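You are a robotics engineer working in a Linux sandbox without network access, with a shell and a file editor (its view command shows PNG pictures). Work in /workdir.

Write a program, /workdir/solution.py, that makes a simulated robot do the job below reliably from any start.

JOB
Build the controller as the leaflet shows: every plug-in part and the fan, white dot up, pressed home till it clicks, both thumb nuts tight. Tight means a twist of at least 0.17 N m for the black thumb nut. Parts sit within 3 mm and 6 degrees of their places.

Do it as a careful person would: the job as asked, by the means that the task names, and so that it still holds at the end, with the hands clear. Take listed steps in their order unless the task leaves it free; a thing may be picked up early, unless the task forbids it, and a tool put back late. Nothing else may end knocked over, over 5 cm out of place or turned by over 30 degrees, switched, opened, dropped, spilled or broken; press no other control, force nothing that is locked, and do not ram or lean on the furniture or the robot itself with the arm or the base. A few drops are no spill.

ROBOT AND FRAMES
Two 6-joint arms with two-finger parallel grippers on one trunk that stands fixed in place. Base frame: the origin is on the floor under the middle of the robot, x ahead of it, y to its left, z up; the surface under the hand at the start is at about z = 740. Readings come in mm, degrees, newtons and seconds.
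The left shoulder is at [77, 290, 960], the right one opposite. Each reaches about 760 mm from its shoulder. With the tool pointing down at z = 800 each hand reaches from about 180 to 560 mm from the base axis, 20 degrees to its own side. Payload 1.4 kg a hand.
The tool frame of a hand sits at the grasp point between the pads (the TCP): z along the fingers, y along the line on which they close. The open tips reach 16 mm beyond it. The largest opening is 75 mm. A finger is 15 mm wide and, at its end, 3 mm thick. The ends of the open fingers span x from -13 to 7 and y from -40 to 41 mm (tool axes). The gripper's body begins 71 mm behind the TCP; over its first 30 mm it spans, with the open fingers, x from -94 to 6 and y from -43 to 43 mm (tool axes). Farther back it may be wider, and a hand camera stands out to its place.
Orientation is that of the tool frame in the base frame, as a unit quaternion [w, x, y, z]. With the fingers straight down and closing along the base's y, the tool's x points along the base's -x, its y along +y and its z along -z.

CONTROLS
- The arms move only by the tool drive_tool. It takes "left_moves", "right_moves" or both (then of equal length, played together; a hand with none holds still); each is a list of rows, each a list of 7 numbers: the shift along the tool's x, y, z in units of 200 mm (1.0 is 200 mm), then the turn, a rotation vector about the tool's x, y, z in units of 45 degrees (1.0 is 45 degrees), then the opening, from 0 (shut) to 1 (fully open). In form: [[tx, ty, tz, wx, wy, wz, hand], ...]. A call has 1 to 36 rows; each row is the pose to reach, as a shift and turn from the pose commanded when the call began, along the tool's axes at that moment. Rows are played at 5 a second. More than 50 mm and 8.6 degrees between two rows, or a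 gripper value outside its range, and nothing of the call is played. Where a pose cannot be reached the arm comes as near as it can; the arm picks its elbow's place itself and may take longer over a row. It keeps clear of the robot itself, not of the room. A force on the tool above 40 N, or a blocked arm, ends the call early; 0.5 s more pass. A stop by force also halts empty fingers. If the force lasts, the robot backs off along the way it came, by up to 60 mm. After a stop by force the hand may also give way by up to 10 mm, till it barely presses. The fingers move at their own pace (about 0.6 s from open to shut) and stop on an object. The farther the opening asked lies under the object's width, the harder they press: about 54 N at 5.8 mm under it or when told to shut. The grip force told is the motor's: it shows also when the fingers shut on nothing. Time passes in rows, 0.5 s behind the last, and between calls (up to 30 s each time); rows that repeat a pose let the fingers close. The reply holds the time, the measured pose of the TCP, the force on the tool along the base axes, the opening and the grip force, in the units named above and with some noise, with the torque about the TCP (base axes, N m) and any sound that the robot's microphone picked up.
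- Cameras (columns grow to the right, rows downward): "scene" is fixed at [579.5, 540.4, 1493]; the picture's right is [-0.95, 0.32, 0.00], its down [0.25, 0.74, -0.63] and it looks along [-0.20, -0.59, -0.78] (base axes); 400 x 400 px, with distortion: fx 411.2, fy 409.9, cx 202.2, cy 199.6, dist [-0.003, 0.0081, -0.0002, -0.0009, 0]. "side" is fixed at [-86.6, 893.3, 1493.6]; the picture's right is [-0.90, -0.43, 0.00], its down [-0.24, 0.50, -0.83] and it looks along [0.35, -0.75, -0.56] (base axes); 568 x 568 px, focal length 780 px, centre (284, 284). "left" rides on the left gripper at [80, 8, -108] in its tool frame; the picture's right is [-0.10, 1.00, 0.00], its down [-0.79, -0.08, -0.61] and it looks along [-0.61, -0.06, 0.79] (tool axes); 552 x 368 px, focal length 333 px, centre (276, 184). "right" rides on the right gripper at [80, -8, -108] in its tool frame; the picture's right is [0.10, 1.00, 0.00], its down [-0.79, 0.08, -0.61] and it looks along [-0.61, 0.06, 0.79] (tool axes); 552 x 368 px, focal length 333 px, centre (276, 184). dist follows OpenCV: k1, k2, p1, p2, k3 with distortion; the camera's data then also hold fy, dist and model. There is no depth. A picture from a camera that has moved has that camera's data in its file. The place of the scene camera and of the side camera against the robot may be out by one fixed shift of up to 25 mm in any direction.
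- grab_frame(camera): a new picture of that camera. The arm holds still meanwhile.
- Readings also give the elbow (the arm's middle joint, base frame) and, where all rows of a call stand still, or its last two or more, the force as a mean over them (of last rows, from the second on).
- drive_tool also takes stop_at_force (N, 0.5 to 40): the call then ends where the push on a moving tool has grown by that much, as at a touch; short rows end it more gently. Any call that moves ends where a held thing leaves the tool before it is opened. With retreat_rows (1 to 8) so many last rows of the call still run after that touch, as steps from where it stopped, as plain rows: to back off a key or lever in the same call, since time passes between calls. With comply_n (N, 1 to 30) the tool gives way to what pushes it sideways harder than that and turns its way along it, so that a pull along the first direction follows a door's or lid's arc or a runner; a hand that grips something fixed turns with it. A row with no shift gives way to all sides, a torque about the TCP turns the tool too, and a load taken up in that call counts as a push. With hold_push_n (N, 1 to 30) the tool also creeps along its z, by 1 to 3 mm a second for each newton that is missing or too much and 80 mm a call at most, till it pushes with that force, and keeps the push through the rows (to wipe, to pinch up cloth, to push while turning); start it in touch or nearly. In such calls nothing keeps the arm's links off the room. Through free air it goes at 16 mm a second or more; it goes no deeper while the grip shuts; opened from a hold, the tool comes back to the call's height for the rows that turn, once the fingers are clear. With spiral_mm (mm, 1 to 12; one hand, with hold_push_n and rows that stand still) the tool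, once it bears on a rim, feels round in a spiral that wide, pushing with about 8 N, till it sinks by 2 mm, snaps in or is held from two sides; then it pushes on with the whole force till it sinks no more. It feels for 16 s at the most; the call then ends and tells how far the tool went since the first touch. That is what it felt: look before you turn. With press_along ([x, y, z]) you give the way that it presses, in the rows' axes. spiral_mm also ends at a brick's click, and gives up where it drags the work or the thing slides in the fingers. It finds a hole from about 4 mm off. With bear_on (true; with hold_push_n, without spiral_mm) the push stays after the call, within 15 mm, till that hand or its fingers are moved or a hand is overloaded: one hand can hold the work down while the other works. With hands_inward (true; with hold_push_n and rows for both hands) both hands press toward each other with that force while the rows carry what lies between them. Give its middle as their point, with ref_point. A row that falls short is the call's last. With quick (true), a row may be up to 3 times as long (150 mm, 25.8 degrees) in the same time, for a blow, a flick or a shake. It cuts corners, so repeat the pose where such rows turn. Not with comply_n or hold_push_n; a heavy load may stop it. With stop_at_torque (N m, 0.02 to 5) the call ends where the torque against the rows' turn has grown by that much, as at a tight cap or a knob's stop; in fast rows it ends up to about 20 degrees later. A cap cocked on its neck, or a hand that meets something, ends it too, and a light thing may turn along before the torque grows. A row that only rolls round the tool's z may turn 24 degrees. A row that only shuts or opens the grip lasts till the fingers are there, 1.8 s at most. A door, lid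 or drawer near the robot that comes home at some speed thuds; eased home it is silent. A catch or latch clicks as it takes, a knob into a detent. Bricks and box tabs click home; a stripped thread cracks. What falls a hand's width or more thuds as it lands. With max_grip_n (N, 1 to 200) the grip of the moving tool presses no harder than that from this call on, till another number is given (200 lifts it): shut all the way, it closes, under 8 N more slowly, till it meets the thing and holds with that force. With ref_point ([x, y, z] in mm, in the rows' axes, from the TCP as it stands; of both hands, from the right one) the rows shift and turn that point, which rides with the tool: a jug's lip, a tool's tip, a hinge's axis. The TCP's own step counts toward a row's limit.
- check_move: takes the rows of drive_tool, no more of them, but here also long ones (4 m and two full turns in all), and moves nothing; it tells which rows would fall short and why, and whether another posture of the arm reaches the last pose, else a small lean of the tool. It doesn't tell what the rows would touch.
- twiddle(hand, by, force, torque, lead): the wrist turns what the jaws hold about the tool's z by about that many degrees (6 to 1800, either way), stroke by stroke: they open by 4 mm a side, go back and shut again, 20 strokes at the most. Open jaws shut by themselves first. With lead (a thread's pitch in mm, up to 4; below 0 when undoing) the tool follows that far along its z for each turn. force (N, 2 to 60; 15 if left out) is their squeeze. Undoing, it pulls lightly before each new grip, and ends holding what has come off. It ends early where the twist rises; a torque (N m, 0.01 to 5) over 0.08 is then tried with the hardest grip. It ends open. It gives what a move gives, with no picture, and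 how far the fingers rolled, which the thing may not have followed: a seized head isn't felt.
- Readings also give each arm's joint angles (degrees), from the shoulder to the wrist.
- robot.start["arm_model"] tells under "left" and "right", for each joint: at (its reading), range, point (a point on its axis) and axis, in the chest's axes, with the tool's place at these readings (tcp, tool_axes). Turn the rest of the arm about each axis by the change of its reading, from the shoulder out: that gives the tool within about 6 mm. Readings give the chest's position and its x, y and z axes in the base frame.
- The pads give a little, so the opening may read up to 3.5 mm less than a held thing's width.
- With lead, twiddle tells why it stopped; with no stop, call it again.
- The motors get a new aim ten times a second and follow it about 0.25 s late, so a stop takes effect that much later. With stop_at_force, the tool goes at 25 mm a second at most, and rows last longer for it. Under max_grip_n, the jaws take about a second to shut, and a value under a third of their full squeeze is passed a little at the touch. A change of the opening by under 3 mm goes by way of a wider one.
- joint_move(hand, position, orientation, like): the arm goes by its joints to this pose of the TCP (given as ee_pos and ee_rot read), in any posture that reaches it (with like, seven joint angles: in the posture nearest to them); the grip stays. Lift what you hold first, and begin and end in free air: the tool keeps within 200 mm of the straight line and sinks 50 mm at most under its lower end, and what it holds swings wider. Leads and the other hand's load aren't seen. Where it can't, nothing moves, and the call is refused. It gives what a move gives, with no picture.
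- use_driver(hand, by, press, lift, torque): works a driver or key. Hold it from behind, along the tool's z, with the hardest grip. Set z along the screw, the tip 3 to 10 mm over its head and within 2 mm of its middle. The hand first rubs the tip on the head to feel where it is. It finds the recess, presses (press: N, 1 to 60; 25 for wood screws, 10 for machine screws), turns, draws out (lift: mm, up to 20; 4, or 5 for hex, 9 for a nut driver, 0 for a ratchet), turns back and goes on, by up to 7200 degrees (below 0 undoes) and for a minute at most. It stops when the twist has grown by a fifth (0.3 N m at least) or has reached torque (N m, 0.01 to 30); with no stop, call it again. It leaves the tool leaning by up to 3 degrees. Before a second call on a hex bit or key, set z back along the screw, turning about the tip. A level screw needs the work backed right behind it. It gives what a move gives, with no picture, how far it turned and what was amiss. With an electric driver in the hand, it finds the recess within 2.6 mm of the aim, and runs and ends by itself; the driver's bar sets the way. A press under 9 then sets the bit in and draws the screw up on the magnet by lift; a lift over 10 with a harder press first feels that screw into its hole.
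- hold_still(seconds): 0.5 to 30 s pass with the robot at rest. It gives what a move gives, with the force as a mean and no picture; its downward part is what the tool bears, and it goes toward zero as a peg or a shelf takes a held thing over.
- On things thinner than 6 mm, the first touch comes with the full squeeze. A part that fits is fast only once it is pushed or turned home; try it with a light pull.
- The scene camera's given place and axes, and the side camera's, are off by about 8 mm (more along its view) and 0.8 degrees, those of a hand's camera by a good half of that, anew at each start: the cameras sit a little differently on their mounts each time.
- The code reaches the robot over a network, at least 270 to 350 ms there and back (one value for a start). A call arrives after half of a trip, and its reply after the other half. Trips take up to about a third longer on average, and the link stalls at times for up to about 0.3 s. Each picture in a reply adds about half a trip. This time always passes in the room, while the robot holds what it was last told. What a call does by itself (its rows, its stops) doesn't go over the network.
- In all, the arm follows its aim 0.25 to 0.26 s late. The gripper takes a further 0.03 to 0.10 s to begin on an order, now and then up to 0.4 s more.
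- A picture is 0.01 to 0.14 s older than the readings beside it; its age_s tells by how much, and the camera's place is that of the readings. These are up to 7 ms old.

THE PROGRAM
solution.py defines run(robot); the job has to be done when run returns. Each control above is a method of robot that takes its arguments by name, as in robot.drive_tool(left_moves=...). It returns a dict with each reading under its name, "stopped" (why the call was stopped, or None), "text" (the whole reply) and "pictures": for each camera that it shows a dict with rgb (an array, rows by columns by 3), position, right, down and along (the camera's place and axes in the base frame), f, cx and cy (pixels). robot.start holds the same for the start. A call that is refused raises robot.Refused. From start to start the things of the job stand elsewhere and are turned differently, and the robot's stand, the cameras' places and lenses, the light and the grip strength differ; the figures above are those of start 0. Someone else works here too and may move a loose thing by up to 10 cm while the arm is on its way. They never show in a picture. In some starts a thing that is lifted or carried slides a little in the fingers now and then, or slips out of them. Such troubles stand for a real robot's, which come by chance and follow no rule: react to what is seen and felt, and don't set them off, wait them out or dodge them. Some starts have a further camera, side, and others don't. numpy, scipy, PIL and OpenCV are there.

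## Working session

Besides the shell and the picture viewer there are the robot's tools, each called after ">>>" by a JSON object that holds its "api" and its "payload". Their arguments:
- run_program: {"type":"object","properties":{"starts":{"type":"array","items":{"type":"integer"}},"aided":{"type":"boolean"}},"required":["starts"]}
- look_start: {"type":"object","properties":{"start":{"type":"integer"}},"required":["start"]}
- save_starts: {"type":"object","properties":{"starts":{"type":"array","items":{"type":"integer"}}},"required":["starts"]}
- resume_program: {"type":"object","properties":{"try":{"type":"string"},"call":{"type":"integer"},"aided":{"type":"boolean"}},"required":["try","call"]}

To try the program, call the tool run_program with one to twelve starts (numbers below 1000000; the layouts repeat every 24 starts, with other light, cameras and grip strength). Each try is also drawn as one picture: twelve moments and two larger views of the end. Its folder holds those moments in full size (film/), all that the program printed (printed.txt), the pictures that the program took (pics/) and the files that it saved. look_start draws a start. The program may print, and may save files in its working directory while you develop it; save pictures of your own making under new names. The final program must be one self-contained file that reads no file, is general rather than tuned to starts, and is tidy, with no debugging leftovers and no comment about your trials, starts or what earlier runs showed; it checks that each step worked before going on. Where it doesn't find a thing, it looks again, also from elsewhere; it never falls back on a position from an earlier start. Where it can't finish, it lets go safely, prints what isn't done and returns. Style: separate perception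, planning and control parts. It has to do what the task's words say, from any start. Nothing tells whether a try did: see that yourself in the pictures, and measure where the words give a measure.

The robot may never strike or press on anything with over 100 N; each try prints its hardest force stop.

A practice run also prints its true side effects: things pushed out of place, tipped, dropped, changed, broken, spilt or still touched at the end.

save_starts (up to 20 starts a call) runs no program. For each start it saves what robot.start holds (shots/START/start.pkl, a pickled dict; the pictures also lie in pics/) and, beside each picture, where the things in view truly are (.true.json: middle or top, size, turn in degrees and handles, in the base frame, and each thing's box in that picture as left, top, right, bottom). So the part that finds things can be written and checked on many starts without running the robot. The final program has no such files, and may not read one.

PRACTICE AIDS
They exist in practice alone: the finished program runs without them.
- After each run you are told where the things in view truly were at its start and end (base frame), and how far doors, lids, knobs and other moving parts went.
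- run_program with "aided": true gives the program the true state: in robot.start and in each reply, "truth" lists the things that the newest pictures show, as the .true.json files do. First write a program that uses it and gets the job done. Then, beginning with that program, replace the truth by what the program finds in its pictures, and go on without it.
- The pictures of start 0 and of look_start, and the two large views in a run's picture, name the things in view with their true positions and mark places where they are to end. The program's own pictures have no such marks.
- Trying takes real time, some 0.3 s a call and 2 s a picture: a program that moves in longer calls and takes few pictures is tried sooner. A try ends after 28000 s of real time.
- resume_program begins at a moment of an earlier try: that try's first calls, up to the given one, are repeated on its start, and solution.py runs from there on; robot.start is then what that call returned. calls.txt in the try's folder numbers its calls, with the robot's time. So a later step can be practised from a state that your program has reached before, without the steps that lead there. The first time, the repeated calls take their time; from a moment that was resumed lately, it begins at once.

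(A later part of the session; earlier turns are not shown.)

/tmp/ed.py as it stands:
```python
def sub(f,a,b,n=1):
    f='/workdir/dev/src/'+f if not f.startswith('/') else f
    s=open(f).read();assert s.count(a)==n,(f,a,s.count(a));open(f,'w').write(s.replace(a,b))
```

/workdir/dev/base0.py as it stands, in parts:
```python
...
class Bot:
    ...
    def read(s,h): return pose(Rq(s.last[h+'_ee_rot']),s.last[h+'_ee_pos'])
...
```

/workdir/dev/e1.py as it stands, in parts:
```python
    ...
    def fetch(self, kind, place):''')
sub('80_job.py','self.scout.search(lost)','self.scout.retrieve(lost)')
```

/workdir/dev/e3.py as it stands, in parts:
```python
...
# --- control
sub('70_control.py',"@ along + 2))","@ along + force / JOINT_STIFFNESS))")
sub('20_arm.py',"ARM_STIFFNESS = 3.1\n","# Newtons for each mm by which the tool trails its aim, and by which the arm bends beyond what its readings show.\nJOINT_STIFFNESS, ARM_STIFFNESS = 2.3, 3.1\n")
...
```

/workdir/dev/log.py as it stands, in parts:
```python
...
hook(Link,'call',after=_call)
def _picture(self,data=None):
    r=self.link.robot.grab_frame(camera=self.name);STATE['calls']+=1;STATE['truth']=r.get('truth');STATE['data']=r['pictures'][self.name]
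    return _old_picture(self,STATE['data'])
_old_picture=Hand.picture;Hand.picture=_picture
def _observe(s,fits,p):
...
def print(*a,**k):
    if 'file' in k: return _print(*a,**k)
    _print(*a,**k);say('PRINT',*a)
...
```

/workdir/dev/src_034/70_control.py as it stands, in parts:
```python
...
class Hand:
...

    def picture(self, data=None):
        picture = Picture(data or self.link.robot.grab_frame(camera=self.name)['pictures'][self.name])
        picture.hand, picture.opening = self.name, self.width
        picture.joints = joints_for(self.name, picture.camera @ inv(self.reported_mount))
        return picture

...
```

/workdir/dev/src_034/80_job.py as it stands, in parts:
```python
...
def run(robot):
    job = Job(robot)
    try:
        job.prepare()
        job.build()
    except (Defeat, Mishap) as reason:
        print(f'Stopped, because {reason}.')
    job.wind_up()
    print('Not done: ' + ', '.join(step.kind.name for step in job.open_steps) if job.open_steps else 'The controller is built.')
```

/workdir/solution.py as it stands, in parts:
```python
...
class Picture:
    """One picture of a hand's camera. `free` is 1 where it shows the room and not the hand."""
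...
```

```bash
cd /workdir/dev && grep -n "\.picture(" src/*.py && python3 - <<'EOF'
from ed import sub
sub('70_control.py',"""    def picture(self, data=None):
        picture = Picture(data or self.link.robot.grab_frame(camera=self.name)['pictures'][self.name])
""","""    def picture(self):
        picture = Picture(self.link.robot.grab_frame(camera=self.name)['pictures'][self.name])
""")
sub('80_job.py',"""    except (Defeat, Mishap) as reason:
        print(f'Stopped, because {reason}.')
""","""    except Exception as reason:  # Whatever has stopped the job, the hands are still to be emptied and cleared.
        print(f'Stopped: {reason}.')
""")
s=open('log.txt' if False else 'log.py').read()
old="""def _picture(self,data=None):
    r=self.link.robot.grab_frame(camera=self.name);STATE['calls']+=1;STATE['truth']=r.get('truth');STATE['data']=r['pictures'][self.name]
    return _old_picture(self,STATE['data'])
"""
new="""def _picture(self):
    import types
    robot=self.link.robot;r=robot.grab_frame(camera=self.name);STATE['calls']+=1;STATE['truth']=r.get('truth');STATE['data']=r['pictures'][self.name]
    self.link.robot=types.SimpleNamespace(grab_frame=lambda camera:r)
    try: return _old_picture(self)
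    finally: self.link.robot=robot
"""
assert old in s
open('log.py','w').write(s.replace(old,new))
EOF
python3 build.py && tail -14 /workdir/solution.py && md5sum /workdir/solution.py && cp /workdir/solution.py /workdir/dev/final_a.py && cd /workdir && timeout 60 python3 -c "import solution; print('imports')"
```

```text
src/75_arms.py:15:            eye, support = max((eye, support), locate_camera(hand.picture(), hand.name, hand.width), key=lambda found: found[1])
src/75_arms.py:47:        picture = hand.picture()
2427 lines
                action()
            except Mishap as mishap:
                print(f'While clearing the hands: {mishap}.')


def run(robot):
    job = Job(robot)
    try:
        job.prepare()
        job.build()
    except Exception as reason:  # Whatever has stopped the job, the hands are still to be emptied and cleared.
        print(f'Stopped: {reason}.')
    job.wind_up()
    print('Not done: ' + ', '.join(step.kind.name for step in job.open_steps) if job.open_steps else 'The controller is built.')
23b1fe4d7daaeb39e3985fdbb36e590b  /workdir/solution.py
imports
```

>>> {"api": "run_program", "payload": {"starts": [120,121,122,123,124,125,126,127,128,129,130,131], "aided": false}}

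```text
start 120: the program ran to its end; ended at 1249 s after 608 calls; force stops 0; side effects: none; picture: runs/035_start120/film.png
truly, at the start (base frame, mm): grey controller base middle [411.0, -73.0, 788.0], turned -90.0 degrees; green main board middle [551.0, -105.0, 768.0], turned -90.0 degrees; white spacer middle [350.0, 204.0, 771.0], turned 10.0 degrees; white spacer middle [318.0, -196.0, 762.0], turned 159.0 degrees; grey fan bridge middle [377.0, -309.0, 761.0], turned -90.0 degrees; processor module middle [325.0, 287.0, 749.0], turned -14.0 degrees; purple driver module middle [522.0, 210.0, 759.0], turned 82.0 degrees; purple driver module middle [607.0, 195.0, 759.0], turned 104.0 degrees; purple driver module middle [473.0, 159.0, 759.0], turned 160.0 degrees; yellow relay middle [358.0, 67.0, 760.0], turned -130.0 degrees; red fuse middle [375.0, 136.0, 759.0], turned -20.0 degrees; orange terminal middle [304.0, -67.0, 751.0], turned -30.0 degrees; orange terminal middle [439.0, 202.0, 760.0], turned 117.0 degrees; black thumb nut middle [573.0, -259.0, 756.0], turned -153.0 degrees; black thumb nut middle [583.0, -364.0, 756.0], turned 148.0 degrees; black fan middle [448.0, -271.0, 759.0], turned 37.0 degrees
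truly, at the end (base frame, mm): grey controller base middle [411.0, -73.0, 788.0], turned -90.0 degrees; green main board middle [411.0, -72.0, 776.0], turned -90.0 degrees; white spacer middle [418.0, 20.0, 789.0], turned 24.0 degrees; white spacer middle [417.0, -165.0, 789.0], turned -111.0 degrees; grey fan bridge middle [417.0, -73.0, 816.0], turned 90.0 degrees; processor module middle [445.0, -28.0, 777.0], turned -90.0 degrees; purple driver module middle [379.0, -6.0, 778.0], turned 90.0 degrees; purple driver module middle [379.0, -78.0, 778.0], turned 90.0 degrees; purple driver module middle [379.0, -42.0, 778.0], turned 90.0 degrees; yellow relay middle [447.0, -124.0, 779.0], turned -90.0 degrees; red fuse middle [413.0, -126.0, 778.0], turned -90.0 degrees; orange terminal middle [375.0, -152.0, 779.0], turned 91.0 degrees; orange terminal middle [375.0, -116.0, 779.0], turned 90.0 degrees; black thumb nut middle [417.0, -165.0, 822.0], turned 178.0 degrees; black thumb nut middle [417.0, 19.0, 822.0], turned -166.0 degrees; black fan middle [417.0, -73.0, 825.0], turned 0.0 degrees
Trying again: the nut is no longer there.
The controller is built.

start 121: the program ran to its end; ended at 1632 s after 784 calls; force stops 1, the hardest at 42 N; side effects: none; picture: runs/035_start121/film.png
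truly, at the start (base frame, mm): grey controller base middle [361.0, -123.0, 788.0], turned -90.0 degrees; green main board middle [501.0, -155.0, 768.0], turned -90.0 degrees; white spacer middle [371.0, 105.0, 771.0], turned 59.0 degrees; white spacer middle [335.0, 184.0, 762.0], turned -73.0 degrees; grey fan bridge middle [327.0, -359.0, 761.0], turned -90.0 degrees; processor module middle [438.0, 152.0, 758.0], turned 179.0 degrees; purple driver module middle [338.0, 21.0, 759.0], turned -137.0 degrees; purple driver module middle [438.0, 91.0, 759.0], turned 80.0 degrees; purple driver module middle [267.0, -84.0, 750.0], turned -93.0 degrees; yellow relay middle [578.0, 124.0, 751.0], turned 130.0 degrees; red fuse middle [240.0, 71.0, 750.0], turned -60.0 degrees; orange terminal middle [381.0, 18.0, 760.0], turned 42.0 degrees; orange terminal middle [227.0, 140.0, 751.0], turned 85.0 degrees; black thumb nut middle [224.0, -349.0, 747.0], turned -167.0 degrees; black thumb nut middle [409.0, -416.0, 756.0], turned -139.0 degrees; black fan middle [410.0, -324.0, 759.0], turned -46.0 degrees
truly, at the end (base frame, mm): grey controller base middle [362.0, -122.0, 788.0], turned -90.0 degrees; green main board middle [361.0, -123.0, 776.0], turned -90.0 degrees; white spacer middle [368.0, -215.0, 789.0], turned -43.0 degrees; white spacer middle [367.0, -31.0, 789.0], turned 166.0 degrees; grey fan bridge middle [368.0, -122.0, 816.0], turned 90.0 degrees; processor module middle [395.0, -79.0, 777.0], turned -90.0 degrees; purple driver module middle [329.0, -129.0, 778.0], turned -90.0 degrees; purple driver module middle [329.0, -93.0, 778.0], turned 90.0 degrees; purple driver module middle [329.0, -57.0, 778.0], turned -90.0 degrees; yellow relay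 middle [397.0, -175.0, 779.0], turned 90.0 degrees; red fuse middle [363.0, -177.0, 778.0], turned -90.0 degrees; orange terminal middle [325.0, -167.0, 779.0], turned -90.0 degrees; orange terminal middle [325.0, -200.0, 781.0], turned 90.0 degrees; black thumb nut middle [367.0, -30.0, 822.0], turned -161.0 degrees; black thumb nut middle [368.0, -214.0, 822.0], turned -169.0 degrees; black fan middle [368.0, -122.0, 825.0], turned 90.0 degrees
Trying again: the driver is no longer there.
Trying again: a hand was stopped on its way.
The controller is built.

start 122: the program ran to its end; ended at 1316 s after 690 calls; force stops 0; side effects: none; picture: runs/035_start122/film.png
truly, at the start (base frame, mm): grey controller base middle [411.0, -123.0, 788.0], turned -90.0 degrees; green main board middle [551.0, -155.0, 768.0], turned -90.0 degrees; white spacer middle [309.0, 50.0, 762.0], turned 95.0 degrees; white spacer middle [318.0, 99.0, 762.0], turned -49.0 degrees; grey fan bridge middle [377.0, -359.0, 761.0], turned -90.0 degrees; processor module middle [624.0, 110.0, 755.0], turned -149.0 degrees; purple driver module middle [355.0, 119.0, 759.0], turned -102.0 degrees; purple driver module middle [432.0, 61.0, 759.0], turned 136.0 degrees; purple driver module middle [610.0, 2.0, 759.0], turned -149.0 degrees; yellow relay middle [458.0, 7.0, 760.0], turned -14.0 degrees; red fuse middle [362.0, 21.0, 759.0], turned -121.0 degrees; orange terminal middle [260.0, -144.0, 751.0], turned -21.0 degrees; orange terminal middle [453.0, -264.0, 760.0], turned -47.0 degrees; black thumb nut middle [451.0, -404.0, 756.0], turned -93.0 degrees; black thumb nut middle [271.0, -404.0, 747.0], turned -28.0 degrees; black fan middle [471.0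, -321.0, 759.0], turned -54.0 degrees
truly, at the end (base frame, mm): grey controller base middle [411.0, -124.0, 788.0], turned -90.0 degrees; green main board middle [411.0, -124.0, 776.0], turned -90.0 degrees; white spacer middle [418.0, -32.0, 789.0], turned 78.0 degrees; grey fan bridge middle [417.0, -123.0, 816.0], turned 90.0 degrees; processor module middle [445.0, -80.0, 777.0], turned -90.0 degrees; purple driver module middle [378.0, -58.0, 778.0], turned 90.0 degrees; purple driver module middle [378.0, -130.0, 778.0], turned -90.0 degrees; yellow relay middle [447.0, -176.0, 779.0], turned -91.0 degrees; red fuse middle [413.0, -178.0, 778.0], turned -90.0 degrees; orange terminal middle [375.0, -204.0, 779.0], turned 90.0 degrees; orange terminal middle [375.0, -168.0, 779.0], turned 90.0 degrees; black thumb nut middle [417.0, -32.0, 822.0], turned -78.0 degrees; black thumb nut middle [417.0, -216.0, 822.0], turned 89.0 degrees; black fan middle [417.0, -123.0, 825.0], turned 90.0 degrees; green cloth middle [558.0, 282.0, 759.0], its own corners [[596.0, 340.0, 741.0], [658.0, 304.0, 743.0], [492.0, 259.0, 741.0], [527.0, 352.0, 743.0]], 24% lying open
The controller is built.

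start 123: the program ran to its end; ended at 1356 s after 665 calls; force stops 0; side effects: none; picture: runs/035_start123/film.png
truly, at the start (base frame, mm): grey controller base middle [361.0, -23.0, 788.0], turned -90.0 degrees; green main board middle [501.0, -55.0, 768.0], turned -90.0 degrees; white spacer middle [265.0, 290.0, 762.0], turned 37.0 degrees; white spacer middle [429.0, 250.0, 771.0], turned -31.0 degrees; grey fan bridge middle [327.0, -259.0, 761.0], turned -90.0 degrees; processor module middle [263.0, 202.0, 750.0], turned 148.0 degrees; purple driver module middle [369.0, 144.0, 759.0], turned 156.0 degrees; purple driver module middle [471.0, 254.0, 759.0], turned -124.0 degrees; purple driver module middle [224.0, 146.0, 750.0], turned -116.0 degrees; yellow relay middle [265.0, 77.0, 751.0], turned -149.0 degrees; red fuse middle [559.0, 248.0, 759.0], turned 7.0 degrees; orange terminal middle [204.0, 286.0, 751.0], turned 169.0 degrees; orange terminal middle [302.0, 298.0, 751.0], turned -23.0 degrees; black thumb nut middle [411.0, -193.0, 756.0], turned -18.0 degrees; black thumb nut middle [402.0, -344.0, 756.0], turned -161.0 degrees; black fan middle [244.0, -126.0, 750.0], turned 107.0 degrees
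truly, at the end (base frame, mm): grey controller base middle [362.0, -23.0, 788.0], turned -90.0 degrees; green main board middle [363.0, -23.0, 776.0], turned -90.0 degrees; white spacer middle [369.0, 69.0, 789.0], turned -104.0 degrees; white spacer middle [368.0, -115.0, 789.0], turned -165.0 degrees; grey fan bridge middle [368.0, -22.0, 816.0], turned -90.0 degrees; processor module middle [397.0, 21.0, 777.0], turned -91.0 degrees; purple driver module middle [331.0, 7.0, 778.0], turned 90.0 degrees; purple driver module middle [331.0, 43.0, 778.0], turned 90.0 degrees; purple driver module middle [331.0, -29.0, 778.0], turned -90.0 degrees; yellow relay middle [399.0, -75.0, 779.0], turned 90.0 degrees; red fuse middle [365.0, -77.0, 778.0], turned -90.0 degrees; orange terminal middle [327.0, -103.0, 779.0], turned 90.0 degrees; orange terminal middle [327.0, -67.0, 779.0], turned -90.0 degrees; black thumb nut middle [368.0, -115.0, 822.0], turned 67.0 degrees; black thumb nut middle [368.0, 69.0, 822.0], turned -35.0 degrees; black fan middle [368.0, -22.0, 825.0], turned 90.0 degrees
The controller is built.

start 124: the program ran to its end; ended at 1585 s after 783 calls; force stops 0; side effects: none; picture: runs/035_start124/film.png
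truly, at the start (base frame, mm): grey controller base middle [411.0, -73.0, 788.0], turned -90.0 degrees; green main board middle [551.0, -105.0, 768.0], turned -90.0 degrees; white spacer middle [608.0, 61.0, 771.0], turned 151.0 degrees; white spacer middle [605.0, 197.0, 771.0], turned -84.0 degrees; grey fan bridge middle [377.0, -309.0, 761.0], turned -90.0 degrees; processor module middle [570.0, 150.0, 758.0], turned -90.0 degrees; purple driver module middle [379.0, 202.0, 759.0], turned 92.0 degrees; purple driver module middle [410.0, 153.0, 759.0], turned 11.0 degrees; purple driver module middle [425.0, 106.0, 759.0], turned 175.0 degrees; yellow relay middle [569.0, 200.0, 760.0], turned 110.0 degrees; red fuse middle [401.0, 66.0, 759.0], turned -100.0 degrees; orange terminal middle [268.0, 113.0, 751.0], turned -126.0 degrees; orange terminal middle [336.0, 76.0, 760.0], turned 54.0 degrees; black thumb nut middle [486.0, -423.0, 756.0], turned 26.0 degrees; black thumb nut middle [469.0, -241.0, 756.0], turned -170.0 degrees; black fan middle [286.0, -220.0, 750.0], turned 28.0 degrees
truly, at the end (base frame, mm): grey controller base middle [411.0, -73.0, 788.0], turned -90.0 degrees; green main board middle [412.0, -73.0, 776.0], turned -90.0 degrees; white spacer middle [417.0, 18.0, 789.0], turned 167.0 degrees; white spacer middle [418.0, -165.0, 789.0], turned -141.0 degrees; grey fan bridge middle [418.0, -72.0, 816.0], turned 90.0 degrees; processor module middle [446.0, -29.0, 777.0], turned -90.0 degrees; purple driver module middle [379.0, -7.0, 778.0], turned 90.0 degrees; purple driver module middle [379.0, -79.0, 778.0], turned -90.0 degrees; purple driver module middle [379.0, -43.0, 778.0], turned 90.0 degrees; yellow relay middle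 [448.0, -125.0, 779.0], turned 90.0 degrees; red fuse middle [414.0, -126.0, 778.0], turned -90.0 degrees; orange terminal middle [376.0, -152.0, 779.0], turned -90.0 degrees; orange terminal middle [376.0, -117.0, 779.0], turned -90.0 degrees; black thumb nut middle [417.0, 19.0, 822.0], turned 79.0 degrees; black thumb nut middle [417.0, -165.0, 822.0], turned 35.0 degrees; black fan middle [418.0, -72.0, 825.0], turned 90.0 degrees
Trying again: a thing has slipped out of the fingers.
The controller is built.

start 125: the program ran to its end; ended at 1239 s after 592 calls; force stops 0; side effects: none; picture: runs/035_start125/film.png
truly, at the start (base frame, mm): grey controller base middle [411.0, -73.0, 788.0], turned -90.0 degrees; green main board middle [551.0, -105.0, 768.0], turned -90.0 degrees; white spacer middle [298.0, 132.0, 762.0], turned 165.0 degrees; white spacer middle [350.0, 111.0, 771.0], turned 149.0 degrees; grey fan bridge middle [377.0, -309.0, 761.0], turned -90.0 degrees; processor module middle [386.0, 209.0, 758.0], turned -23.0 degrees; purple driver module middle [404.0, 105.0, 759.0], turned 15.0 degrees; purple driver module middle [315.0, -12.0, 750.0], turned -45.0 degrees; purple driver module middle [320.0, 283.0, 750.0], turned 72.0 degrees; yellow relay middle [268.0, 85.0, 751.0], turned 94.0 degrees; red fuse middle [421.0, 166.0, 759.0], turned -135.0 degrees; orange terminal middle [365.0, 79.0, 760.0], turned 165.0 degrees; orange terminal middle [307.0, -74.0, 751.0], turned 80.0 degrees; black thumb nut middle [433.0, -378.0, 756.0], turned -29.0 degrees; black thumb nut middle [446.0, -283.0, 756.0], turned -23.0 degrees; black fan middle [445.0, -224.0, 759.0], turned -118.0 degrees
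truly, at the end (base frame, mm): grey controller base middle [411.0, -73.0, 788.0], turned -90.0 degrees; green main board middle [412.0, -73.0, 776.0], turned -90.0 degrees; white spacer middle [417.0, 19.0, 789.0], turned 151.0 degrees; white spacer middle [417.0, -164.0, 789.0], turned 175.0 degrees; grey fan bridge middle [417.0, -73.0, 816.0], turned 90.0 degrees; processor module middle [445.0, -29.0, 777.0], turned -90.0 degrees; purple driver module middle [380.0, -43.0, 778.0], turned -90.0 degrees; purple driver module middle [380.0, -79.0, 778.0], turned -89.0 degrees; yellow relay middle [448.0, -125.0, 779.0], turned 90.0 degrees; orange terminal middle [376.0, -117.0, 779.0], turned -90.0 degrees; orange terminal middle [376.0, -153.0, 779.0], turned 90.0 degrees; black thumb nut middle [417.0, -165.0, 822.0], turned 122.0 degrees; black thumb nut middle [417.0, 19.0, 822.0], turned 78.0 degrees; black fan middle [417.0, -73.0, 825.0], turned -90.0 degrees; green cloth middle [558.0, 332.0, 759.0], its own corners [[596.0, 390.0, 741.0], [658.0, 355.0, 743.0], [492.0, 309.0, 741.0], [527.0, 402.0, 743.0]], 24% lying open
The controller is built.

start 126: the program ran to its end; ended at 1595 s after 786 calls; force stops 0; side effects: none; picture: runs/035_start126/film.png
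truly, at the start (base frame, mm): grey controller base middle [461.0, -23.0, 788.0], turned -90.0 degrees; green main board middle [601.0, -55.0, 768.0], turned -90.0 degrees; white spacer middle [390.0, 321.0, 762.0], turned -89.0 degrees; white spacer middle [322.0, 136.0, 762.0], turned -114.0 degrees; grey fan bridge middle [427.0, -259.0, 761.0], turned -90.0 degrees; processor module middle [328.0, 238.0, 749.0], turned 118.0 degrees; purple driver module middle [460.0, 313.0, 750.0], turned -100.0 degrees; purple driver module middle [710.0, 239.0, 750.0], turned 77.0 degrees; purple driver module middle [366.0, 25.0, 750.0], turned 42.0 degrees; yellow relay middle [584.0, 100.0, 760.0], turned -64.0 degrees; red fuse middle [525.0, 131.0, 759.0], turned 10.0 degrees; orange terminal middle [351.0, 242.0, 746.0], turned 119.0 degrees; orange terminal middle [581.0, -207.0, 760.0], turned 2.0 degrees; black thumb nut middle [312.0, -274.0, 747.0], turned -87.0 degrees; black thumb nut middle [533.0, -343.0, 756.0], turned -121.0 degrees; black fan middle [346.0, -100.0, 750.0], turned 26.0 degrees
truly, at the end (base frame, mm): grey controller base middle [462.0, -25.0, 788.0], turned -90.0 degrees; green main board middle [462.0, -25.0, 776.0], turned -90.0 degrees; white spacer middle [468.0, 68.0, 789.0], turned 135.0 degrees; white spacer middle [467.0, -117.0, 789.0], turned -173.0 degrees; grey fan bridge middle [468.0, -24.0, 816.0], turned -90.0 degrees; processor module middle [496.0, 18.0, 777.0], turned -90.0 degrees; purple driver module middle [430.0, 5.0, 778.0], turned 90.0 degrees; purple driver module middle [431.0, 41.0, 778.0], turned 90.0 degrees; purple driver module middle [430.0, -31.0, 778.0], turned 90.0 degrees; yellow relay middle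 [498.0, -78.0, 779.0], turned -90.0 degrees; red fuse middle [464.0, -79.0, 778.0], turned -90.0 degrees; orange terminal middle [426.0, -69.0, 779.0], turned -90.0 degrees; orange terminal middle [426.0, -105.0, 779.0], turned 90.0 degrees; black thumb nut middle [468.0, 67.0, 822.0], turned -175.0 degrees; black thumb nut middle [467.0, -117.0, 822.0], turned 66.0 degrees; black fan middle [468.0, -24.0, 825.0], turned 0.0 degrees
Trying again: the terminal did not click home.
The controller is built.

start 127: the program ran to its end; ended at 1456 s after 687 calls; force stops 1, the hardest at 40 N; side effects: none; picture: runs/035_start127/film.png
truly, at the start (base frame, mm): grey controller base middle [461.0, -23.0, 788.0], turned -90.0 degrees; green main board middle [601.0, -55.0, 768.0], turned -90.0 degrees; white spacer middle [454.0, 172.0, 771.0], turned -126.0 degrees; white spacer middle [319.0, -56.0, 762.0], turned 38.0 degrees; grey fan bridge middle [427.0, -259.0, 761.0], turned -90.0 degrees; processor module middle [349.0, 107.0, 749.0], turned 49.0 degrees; purple driver module middle [477.0, 240.0, 759.0], turned -2.0 degrees; purple driver module middle [472.0, 132.0, 759.0], turned 84.0 degrees; purple driver module middle [368.0, 202.0, 750.0], turned -29.0 degrees; yellow relay middle [653.0, 110.0, 760.0], turned 28.0 degrees; red fuse middle [650.0, 209.0, 759.0], turned 69.0 degrees; orange terminal middle [390.0, 275.0, 751.0], turned -88.0 degrees; orange terminal middle [370.0, -115.0, 751.0], turned -89.0 degrees; black thumb nut middle [509.0, -241.0, 756.0], turned -91.0 degrees; black thumb nut middle [346.0, -233.0, 747.0], turned -33.0 degrees; black fan middle [341.0, -169.0, 750.0], turned 49.0 degrees
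truly, at the end (base frame, mm): grey controller base middle [462.0, -23.0, 788.0], turned -90.0 degrees; green main board middle [463.0, -24.0, 776.0], turned -90.0 degrees; white spacer middle [468.0, -115.0, 789.0], turned 146.0 degrees; white spacer middle [469.0, 69.0, 789.0], turned 37.0 degrees; grey fan bridge middle [469.0, -22.0, 816.0], turned -90.0 degrees; processor module middle [497.0, 20.0, 777.0], turned -91.0 degrees; purple driver module middle [431.0, 7.0, 778.0], turned -90.0 degrees; purple driver module middle [431.0, 43.0, 778.0], turned 90.0 degrees; purple driver module middle [431.0, -29.0, 778.0], turned -90.0 degrees; yellow relay middle [498.0, -76.0, 779.0], turned 90.0 degrees; red fuse middle [464.0, -78.0, 778.0], turned 89.0 degrees; orange terminal middle [426.0, -104.0, 779.0], turned -90.0 degrees; orange terminal middle [426.0, -68.0, 779.0], turned -90.0 degrees; black thumb nut middle [468.0, -115.0, 822.0], turned -83.0 degrees; black thumb nut middle [469.0, 69.0, 822.0], turned -170.0 degrees; black fan middle [469.0, -22.0, 825.0], turned 90.0 degrees
Trying again: a thing has slipped out of the fingers.
Trying again: the hand did not get round the nut.
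The controller is built.

start 128: the program ran to its end; ended at 1945 s after 1112 calls; force stops 0; side effects: none; picture: runs/035_start128/film.png
truly, at the start (base frame, mm): grey controller base middle [461.0, -73.0, 788.0], turned -90.0 degrees; green main board middle [601.0, -105.0, 768.0], turned -90.0 degrees; white spacer middle [368.0, -103.0, 762.0], turned 6.0 degrees; white spacer middle [336.0, -219.0, 762.0], turned 22.0 degrees; grey fan bridge middle [427.0, -309.0, 761.0], turned -90.0 degrees; processor module middle [620.0, 150.0, 758.0], turned -90.0 degrees; purple driver module middle [708.0, 47.0, 750.0], turned -9.0 degrees; purple driver module middle [326.0, -84.0, 750.0], turned 175.0 degrees; purple driver module middle [390.0, 131.0, 759.0], turned 151.0 degrees; yellow relay middle [404.0, 85.0, 760.0], turned -36.0 degrees; red fuse middle [411.0, 235.0, 743.0], turned 178.0 degrees; orange terminal middle [338.0, -158.0, 751.0], turned 35.0 degrees; orange terminal middle [310.0, 95.0, 751.0], turned 29.0 degrees; black thumb nut middle [716.0, -354.0, 747.0], turned -96.0 degrees; black thumb nut middle [532.0, -369.0, 756.0], turned 130.0 degrees; black fan middle [530.0, -310.0, 759.0], turned -90.0 degrees
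truly, at the end (base frame, mm): grey controller base middle [453.0, -71.0, 788.0], turned -89.0 degrees; green main board middle [454.0, -71.0, 776.0], turned -89.0 degrees; white spacer middle [368.0, -103.0, 762.0], turned 6.0 degrees; white spacer middle [336.0, -219.0, 762.0], turned 22.0 degrees; grey fan bridge middle [425.0, -308.0, 761.0], turned -89.0 degrees; processor module middle [487.0, -27.0, 777.0], turned -89.0 degrees; purple driver module middle [665.0, 80.0, 750.0], turned -2.0 degrees; purple driver module middle [421.0, -42.0, 778.0], turned 91.0 degrees; purple driver module middle [420.0, -6.0, 778.0], turned 91.0 degrees; yellow relay middle [393.0, 85.0, 760.0], turned -35.0 degrees; red fuse middle [411.0, 235.0, 743.0], turned 178.0 degrees; orange terminal middle [338.0, -158.0, 751.0], turned 35.0 degrees; orange terminal middle [310.0, 95.0, 751.0], turned 29.0 degrees; black thumb nut middle [716.0, -354.0, 747.0], turned -96.0 degrees; black thumb nut middle [531.0, -366.0, 756.0], turned 131.0 degrees; black fan middle [527.0, -307.0, 759.0], turned -89.0 degrees
Trying again: no driver was found.
Trying again: no driver was found.
Trying again: no driver was found.
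Trying again: no driver was found.
Trying again: no driver was found.
Trying again: no driver was found.
Trying again: no driver was found.
Trying again: no driver was found.
Trying again: no driver was found.
Trying again: no driver was found.
Trying again: no driver was found.
Trying again: no driver was found.
Trying again: no driver was found.
Stopped: no driver was found.
Not done: driver, fuse, relay, terminal, terminal, spacer, spacer, bridge, nut, nut, fan

start 129: the program ran to its end; ended at 1250 s after 625 calls; force stops 0; side effects: none; picture: runs/035_start129/film.png
truly, at the start (base frame, mm): grey controller base middle [362.0, -20.0, 788.0], turned 100.0 degrees; green main board middle [551.0, -55.0, 768.0], turned -90.0 degrees; white spacer middle [272.0, 125.0, 762.0], turned 51.0 degrees; white spacer middle [427.0, 148.0, 771.0], turned -66.0 degrees; grey fan bridge middle [377.0, -259.0, 761.0], turned -90.0 degrees; processor module middle [567.0, 241.0, 758.0], turned -13.0 degrees; purple driver module middle [470.0, 4.0, 759.0], turned -88.0 degrees; purple driver module middle [471.0, 249.0, 759.0], turned -127.0 degrees; purple driver module middle [483.0, 81.0, 759.0], turned -142.0 degrees; yellow relay middle [698.0, 230.0, 751.0], turned 93.0 degrees; red fuse middle [355.0, 323.0, 750.0], turned 20.0 degrees; orange terminal middle [316.0, 184.0, 751.0], turned -167.0 degrees; orange terminal middle [344.0, 142.0, 760.0], turned 52.0 degrees; black thumb nut middle [479.0, -346.0, 756.0], turned -15.0 degrees; black thumb nut middle [565.0, -295.0, 756.0], turned -90.0 degrees; black fan middle [455.0, -202.0, 759.0], turned 48.0 degrees
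truly, at the end (base frame, mm): grey controller base middle [361.0, -20.0, 788.0], turned 100.0 degrees; green main board middle [361.0, -19.0, 776.0], turned 100.0 degrees; white spacer middle [372.0, -111.0, 789.0], turned 103.0 degrees; white spacer middle [338.0, 70.0, 789.0], turned -120.0 degrees; grey fan bridge middle [355.0, -21.0, 816.0], turned -80.0 degrees; processor module middle [335.0, -69.0, 777.0], turned 101.0 degrees; purple driver module middle [404.0, -78.0, 778.0], turned -80.0 degrees; purple driver module middle [397.0, -43.0, 778.0], turned 100.0 degrees; purple driver module middle [391.0, -7.0, 778.0], turned -79.0 degrees; yellow relay middle [316.0, 25.0, 779.0], turned 101.0 degrees; red fuse middle [349.0, 34.0, 777.0], turned -80.0 degrees; orange terminal middle [382.0, 66.0, 779.0], turned 100.0 degrees; orange terminal middle [388.0, 31.0, 779.0], turned -80.0 degrees; black thumb nut middle [338.0, 70.0, 822.0], turned 42.0 degrees; black thumb nut middle [372.0, -111.0, 822.0], turned -85.0 degrees; black fan middle [355.0, -21.0, 825.0], turned 101.0 degrees
The controller is built.

start 130: the program ran to its end; ended at 1391 s after 677 calls; force stops 0; side effects: none; picture: runs/035_start130/film.png
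truly, at the start (base frame, mm): grey controller base middle [411.0, -123.0, 788.0], turned -90.0 degrees; green main board middle [551.0, -155.0, 768.0], turned -90.0 degrees; white spacer middle [476.0, 19.0, 771.0], turned 162.0 degrees; white spacer middle [367.0, 263.0, 762.0], turned -39.0 degrees; grey fan bridge middle [377.0, -359.0, 761.0], turned -90.0 degrees; processor module middle [297.0, 127.0, 749.0], turned -119.0 degrees; purple driver module middle [307.0, 11.0, 750.0], turned 76.0 degrees; purple driver module middle [362.0, 108.0, 759.0], turned 169.0 degrees; purple driver module middle [349.0, 22.0, 759.0], turned 36.0 degrees; yellow relay middle [276.0, -83.0, 751.0], turned 106.0 degrees; red fuse middle [347.0, 203.0, 750.0], turned -79.0 degrees; orange terminal middle [657.0, 145.0, 746.0], turned -85.0 degrees; orange terminal middle [418.0, 39.0, 760.0], turned -11.0 degrees; black thumb nut middle [494.0, -408.0, 756.0], turned 176.0 degrees; black thumb nut middle [309.0, -350.0, 747.0], turned -58.0 degrees; black fan middle [470.0, -322.0, 759.0], turned -173.0 degrees
truly, at the end (base frame, mm): grey controller base middle [411.0, -123.0, 788.0], turned -90.0 degrees; green main board middle [411.0, -123.0, 776.0], turned -90.0 degrees; white spacer middle [417.0, -215.0, 789.0], turned -157.0 degrees; white spacer middle [417.0, -31.0, 789.0], turned -177.0 degrees; grey fan bridge middle [417.0, -123.0, 816.0], turned 90.0 degrees; processor module middle [445.0, -79.0, 777.0], turned -90.0 degrees; purple driver module middle [379.0, -93.0, 778.0], turned 90.0 degrees; purple driver module middle [379.0, -57.0, 778.0], turned 90.0 degrees; purple driver module middle [379.0, -129.0, 778.0], turned -90.0 degrees; yellow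 relay middle [447.0, -176.0, 779.0], turned 90.0 degrees; red fuse middle [413.0, -177.0, 778.0], turned -90.0 degrees; orange terminal middle [375.0, -203.0, 779.0], turned -90.0 degrees; orange terminal middle [375.0, -167.0, 779.0], turned -90.0 degrees; black thumb nut middle [417.0, -215.0, 822.0], turned -164.0 degrees; black thumb nut middle [417.0, -31.0, 822.0], turned 56.0 degrees; black fan middle [417.0, -123.0, 825.0], turned -90.0 degrees
The controller is built.

start 131: the program ran to its end; ended at 1370 s after 684 calls; force stops 0; side effects: none; picture: runs/035_start131/film.png
truly, at the start (base frame, mm): grey controller base middle [361.0, 77.0, 788.0], turned -90.0 degrees; green main board middle [501.0, 45.0, 768.0], turned -90.0 degrees; white spacer middle [425.0, 226.0, 771.0], turned -37.0 degrees; white spacer middle [333.0, 433.0, 762.0], turned -141.0 degrees; grey fan bridge middle [327.0, -159.0, 761.0], turned -90.0 degrees; processor module middle [631.0, 337.0, 749.0], turned 157.0 degrees; purple driver module middle [369.0, 208.0, 759.0], turned -86.0 degrees; purple driver module middle [249.0, 405.0, 750.0], turned 27.0 degrees; purple driver module middle [266.0, 259.0, 750.0], turned -65.0 degrees; yellow relay middle [389.0, 384.0, 751.0], turned -171.0 degrees; red fuse middle [318.0, 270.0, 759.0], turned 33.0 degrees; orange terminal middle [519.0, 360.0, 760.0], turned 80.0 degrees; orange terminal middle [217.0, 244.0, 751.0], turned 129.0 degrees; black thumb nut middle [270.0, -190.0, 747.0], turned -82.0 degrees; black thumb nut middle [400.0, -86.0, 756.0], turned -39.0 degrees; black fan middle [418.0, -217.0, 759.0], turned -19.0 degrees
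truly, at the end (base frame, mm): grey controller base middle [362.0, 77.0, 788.0], turned -90.0 degrees; green main board middle [362.0, 78.0, 776.0], turned -90.0 degrees; white spacer middle [367.0, -14.0, 789.0], turned -54.0 degrees; white spacer middle [369.0, 169.0, 789.0], turned 113.0 degrees; grey fan bridge middle [368.0, 78.0, 816.0], turned -90.0 degrees; processor module middle [396.0, 122.0, 777.0], turned -90.0 degrees; purple driver module middle [330.0, 72.0, 778.0], turned -91.0 degrees; purple driver module middle [330.0, 108.0, 778.0], turned -92.0 degrees; purple driver module middle [331.0, 144.0, 778.0], turned -90.0 degrees; yellow relay middle [398.0, 25.0, 779.0], turned 89.0 degrees; red fuse middle [364.0, 24.0, 778.0], turned -91.0 degrees; orange terminal middle [326.0, 34.0, 779.0], turned -91.0 degrees; orange terminal middle [325.0, -1.0, 779.0], turned 89.0 degrees; black thumb nut middle [368.0, 169.0, 822.0], turned -81.0 degrees; black thumb nut middle [367.0, -15.0, 822.0], turned 100.0 degrees; black fan middle [368.0, 78.0, 825.0], turned 90.0 degrees
The controller is built.
```

```bash
cd /workdir/runs; ls 035_start121 | head; ls 035_start121/pics | wc -l; ls 035_start121/pics | head -5; head -5 035_start121/calls.txt | cut -c1-300; grep -n -i -E "stop|force" 035_start121/calls.txt | head -20 | cut -c1-250
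```

```text
calls.txt
film
film.png
pics
printed.txt
solution.py
254
000_left.json
000_left.png
000_right.json
000_right.png
000_scene.json
1 3.4 s drive_tool
2 5.2 s drive_tool
3 5.6 s grab_frame
4 8.0 s drive_tool
5 8.4 s grab_frame
```

View /workdir/runs/035_start128/film.png

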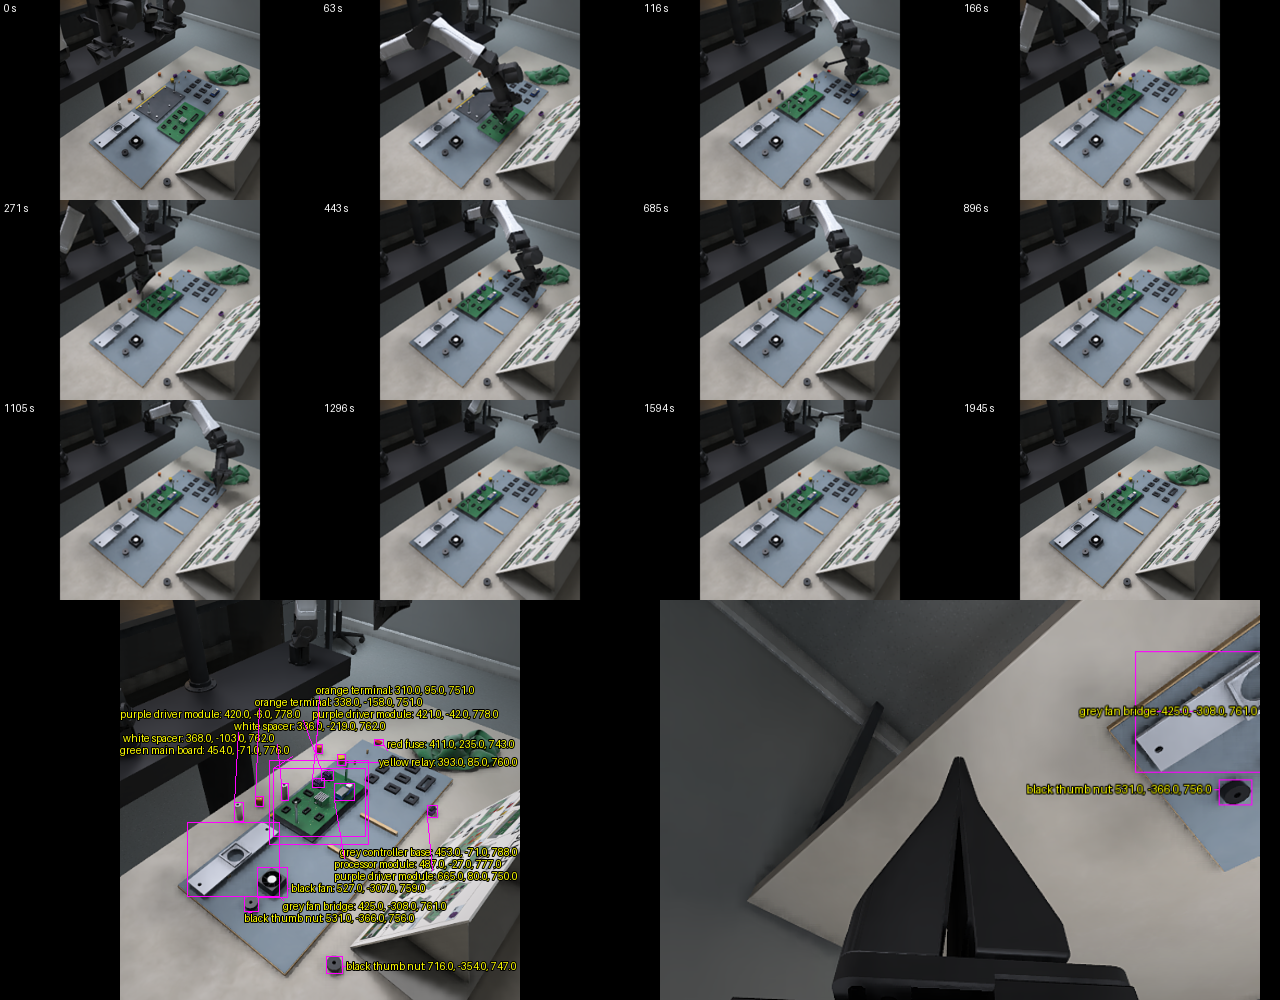

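View /workdir/runs/035_start121/film.png

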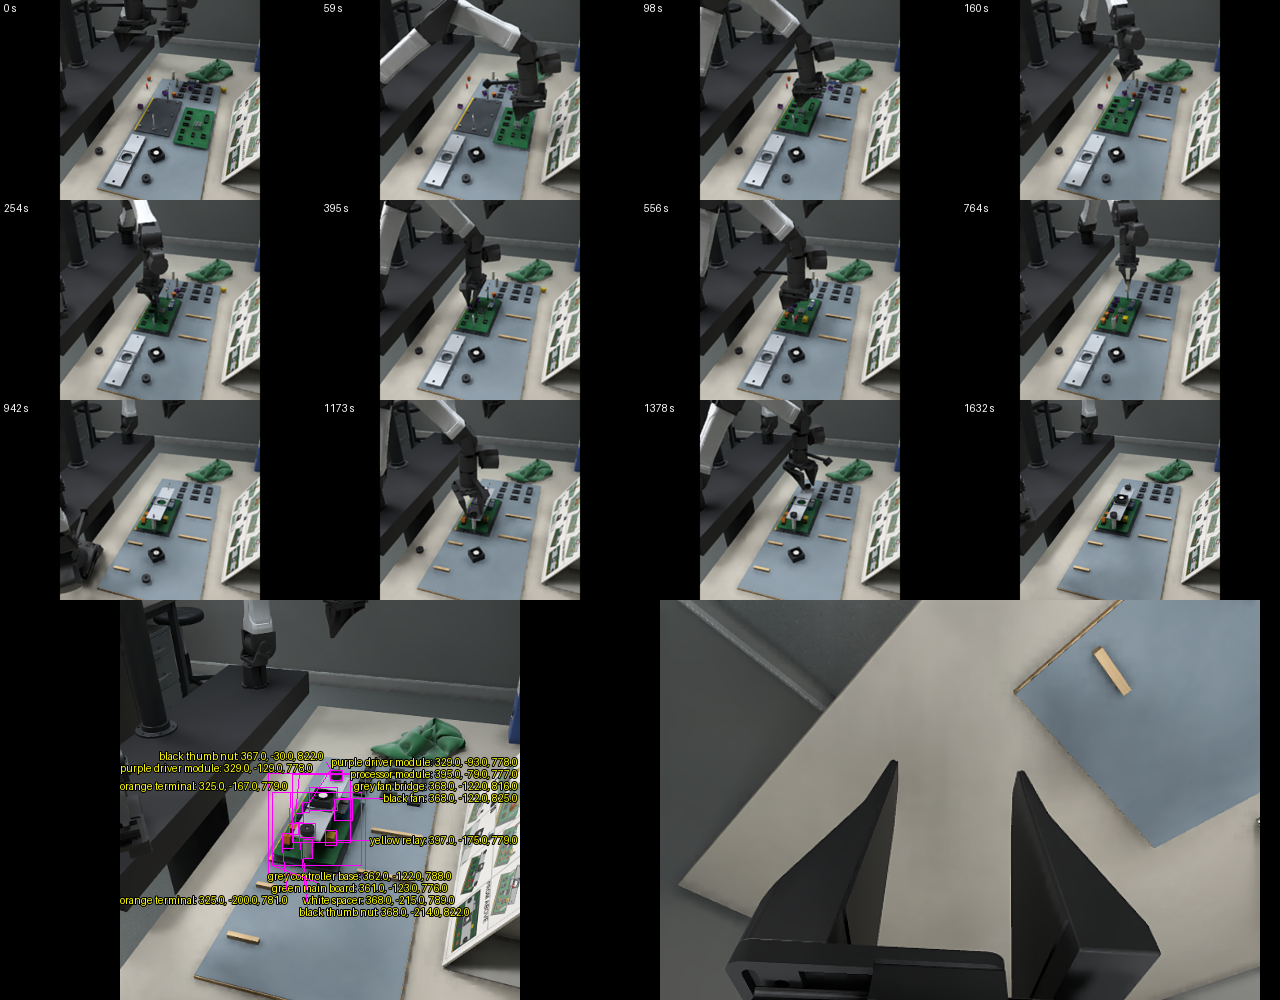

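```bash
cd /workdir/runs; ls 035_start121/pics | grep png | tr '\n' ' '; echo; cat 035_start121/pics/010_left.json | head -30; grep -c grab 035_start121/calls.txt; ls 035_start128/pics | grep png | wc -l; cat /workdir/dev/r1.py
```

```text
000_left.png 000_right.png 000_scene.png 000_side.png 004_left.png 006_left.png 009_left.png 011_left.png 013_left.png 016_left.png 020_right.png 022_right.png 025_right.png 027_right.png 029_right.png 032_right.png 035_right.png 038_right.png 053_right.png 067_right.png 071_left.png 073_left.png 076_left.png 091_left.png 096_left.png 101_left.png 111_left.png 114_left.png 116_left.png 120_right.png 123_right.png 126_right.png 128_right.png 142_right.png 150_right.png 152_right.png 154_right.png 158_left.png 173_left.png 181_left.png 183_left.png 186_left.png 188_left.png 191_left.png 202_left.png 210_left.png 213_left.png 216_right.png 226_right.png 236_right.png 238_right.png 241_right.png 253_right.png 260_right.png 262_right.png 264_right.png 267_right.png 280_right.png 282_right.png 290_right.png 293_left.png 295_left.png 297_left.png 312_left.png 317_left.png 320_left.png 328_left.png 330_left.png 332_left.png 335_right.png 349_right.png 351_right.png 357_right.png 360_left.png 362_left.png 365_right.png 378_right.png 385_right.png 387_right.png 389_right.png 392_right.png 406_right.png 416_right.png 423_right.png 435_right.png 437_right.png 439_right.png 442_left.png 455_left.png 460_left.png 462_left.png 477_left.png 488_left.png 491_right.png 493_right.png 505_right.png 508_right.png 515_right.png 526_right.png 529_right.png 531_right.png 533_right.png 543_right.png 552_right.png 554_right.png 556_right.png 568_right.png 660_right.png 662_right.png 664_right.png 668_left.png 680_left.png 688_left.png 690_left.png 692_left.png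 701_left.png 709_left.png 712_right.png 714_right.png 727_right.png 729_right.png 821_right.png 823_right.png 825_right.png 827_right.png 840_right.png 847_right.png 
123
470
from lib import *
import os
def pics(run): return pickle.load(open(f'/workdir/runs/{run}/pics.pkl','rb'))
def pic_of(r):
    d=dict(r['data']);d['rgb']=cv2.imdecode(d['rgb'],cv2.IMREAD_UNCHANGED);p=Picture(d);p.hand,p.opening,p.joints,p.camera=r['hand'],r['opening'],r['joints'],r['camera'];return p
def rel(run,looks):
    P=pics(run)
    for k in looks:
        r=P[k];th={n:T for n,T,h,b in r['things']};load=[(n,T) for n,T,h,b in r['things'] if h]
        if not load: continue
        n,T=load[0];goals=[th[s.parent]@s.seat for s in LEAFLET if s.kind.name==n];G=min(goals,key=lambda G:np.linalg.norm(G[:2,3]-T[:2,3]))
        x=min((twist(inv(G@s)@T) for s in KINDS[n].symmetries),key=lambda x:np.linalg.norm(x[3:]))
        tool=r['camera']@inv(r['eye']);print(k,n,x.round(1),'q',r['joints'].round(),'grip',twist(inv(T)@tool)[:3].round(1),'lean %.0f'%angle_between(tool[:3,2],-UP),'board',twist(th['board']).round(1)[[2,3,4]],'base',twist(th['base']).round(1)[[2,3,4]])
def overlay(r,k=None,bb=None,s=2,only=None):
    p=pic_of(r);im=cv2.resize((255*(p.rgb/255)**.75).astype(np.uint8),None,fx=s,fy=s,interpolation=cv2.INTER_CUBIC)
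    for n,T,h,b in r['things']:
        if only is not None and not(n in only or h and 'load' in only): continue
        X=inv(r['camera'])@T
        if X[2,3]<40: continue
        o=Outline(p,KINDS[n].shape,X,spacing=3)
        if len(o.points):
            for u in o.locate(X)[1]: cv2.circle(im,tuple(int(v) for v in ((u+.5)*s-.5)*16),12,(255,255,0) if h else (255,0,0),-1,cv2.LINE_AA,4)
    if bb is not None: im=im[int(bb[1]*s):int(bb[3]*s),int(bb[0]*s):int(bb[2]*s)]
    return im
def show(ims,cols,labels=None):
    if os.path.exists('/workdir/pics/m.png'): os.remove('/workdir/pics/m.png')
    sheet(ims,cols,labels=labels)
if __name__=='__main__':
    rel('022_start52',[26,27,28,29,30,45,46,47,48,49,50,55,56,57])
    P=pics('022_start52');show([overlay(P[k],s=1.4) for k in (46,49,56,57)],2)cat: 035_start121/pics/010_left.json: No such file or directory
```

```bash
cd /workdir/dev; cat > g.py <<'EOF'
import sys,glob,cv2,numpy as np,os
run,cols=sys.argv[1],int(sys.argv[2]);ims=[]
for k in sys.argv[3:]:
    f=glob.glob(f'/workdir/runs/{run}/pics/{int(k):03d}_*.png')[0];im=cv2.imread(f);im=(255*(im/255)**.8).astype(np.uint8)
    cv2.putText(im,os.path.basename(f),(5,20),0,.6,(0,255,255),2);ims.append(im)
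while len(ims)%cols: ims.append(np.zeros_like(ims[0]))
cv2.imwrite('/workdir/pics/m.png',np.vstack([np.hstack(ims[i:i+cols]) for i in range(0,len(ims),cols)]))
EOF
python3 g.py 035_start121 3 335 349 351 357 378 385 387 392 406 416 423 435
```

```text
(no output)
```

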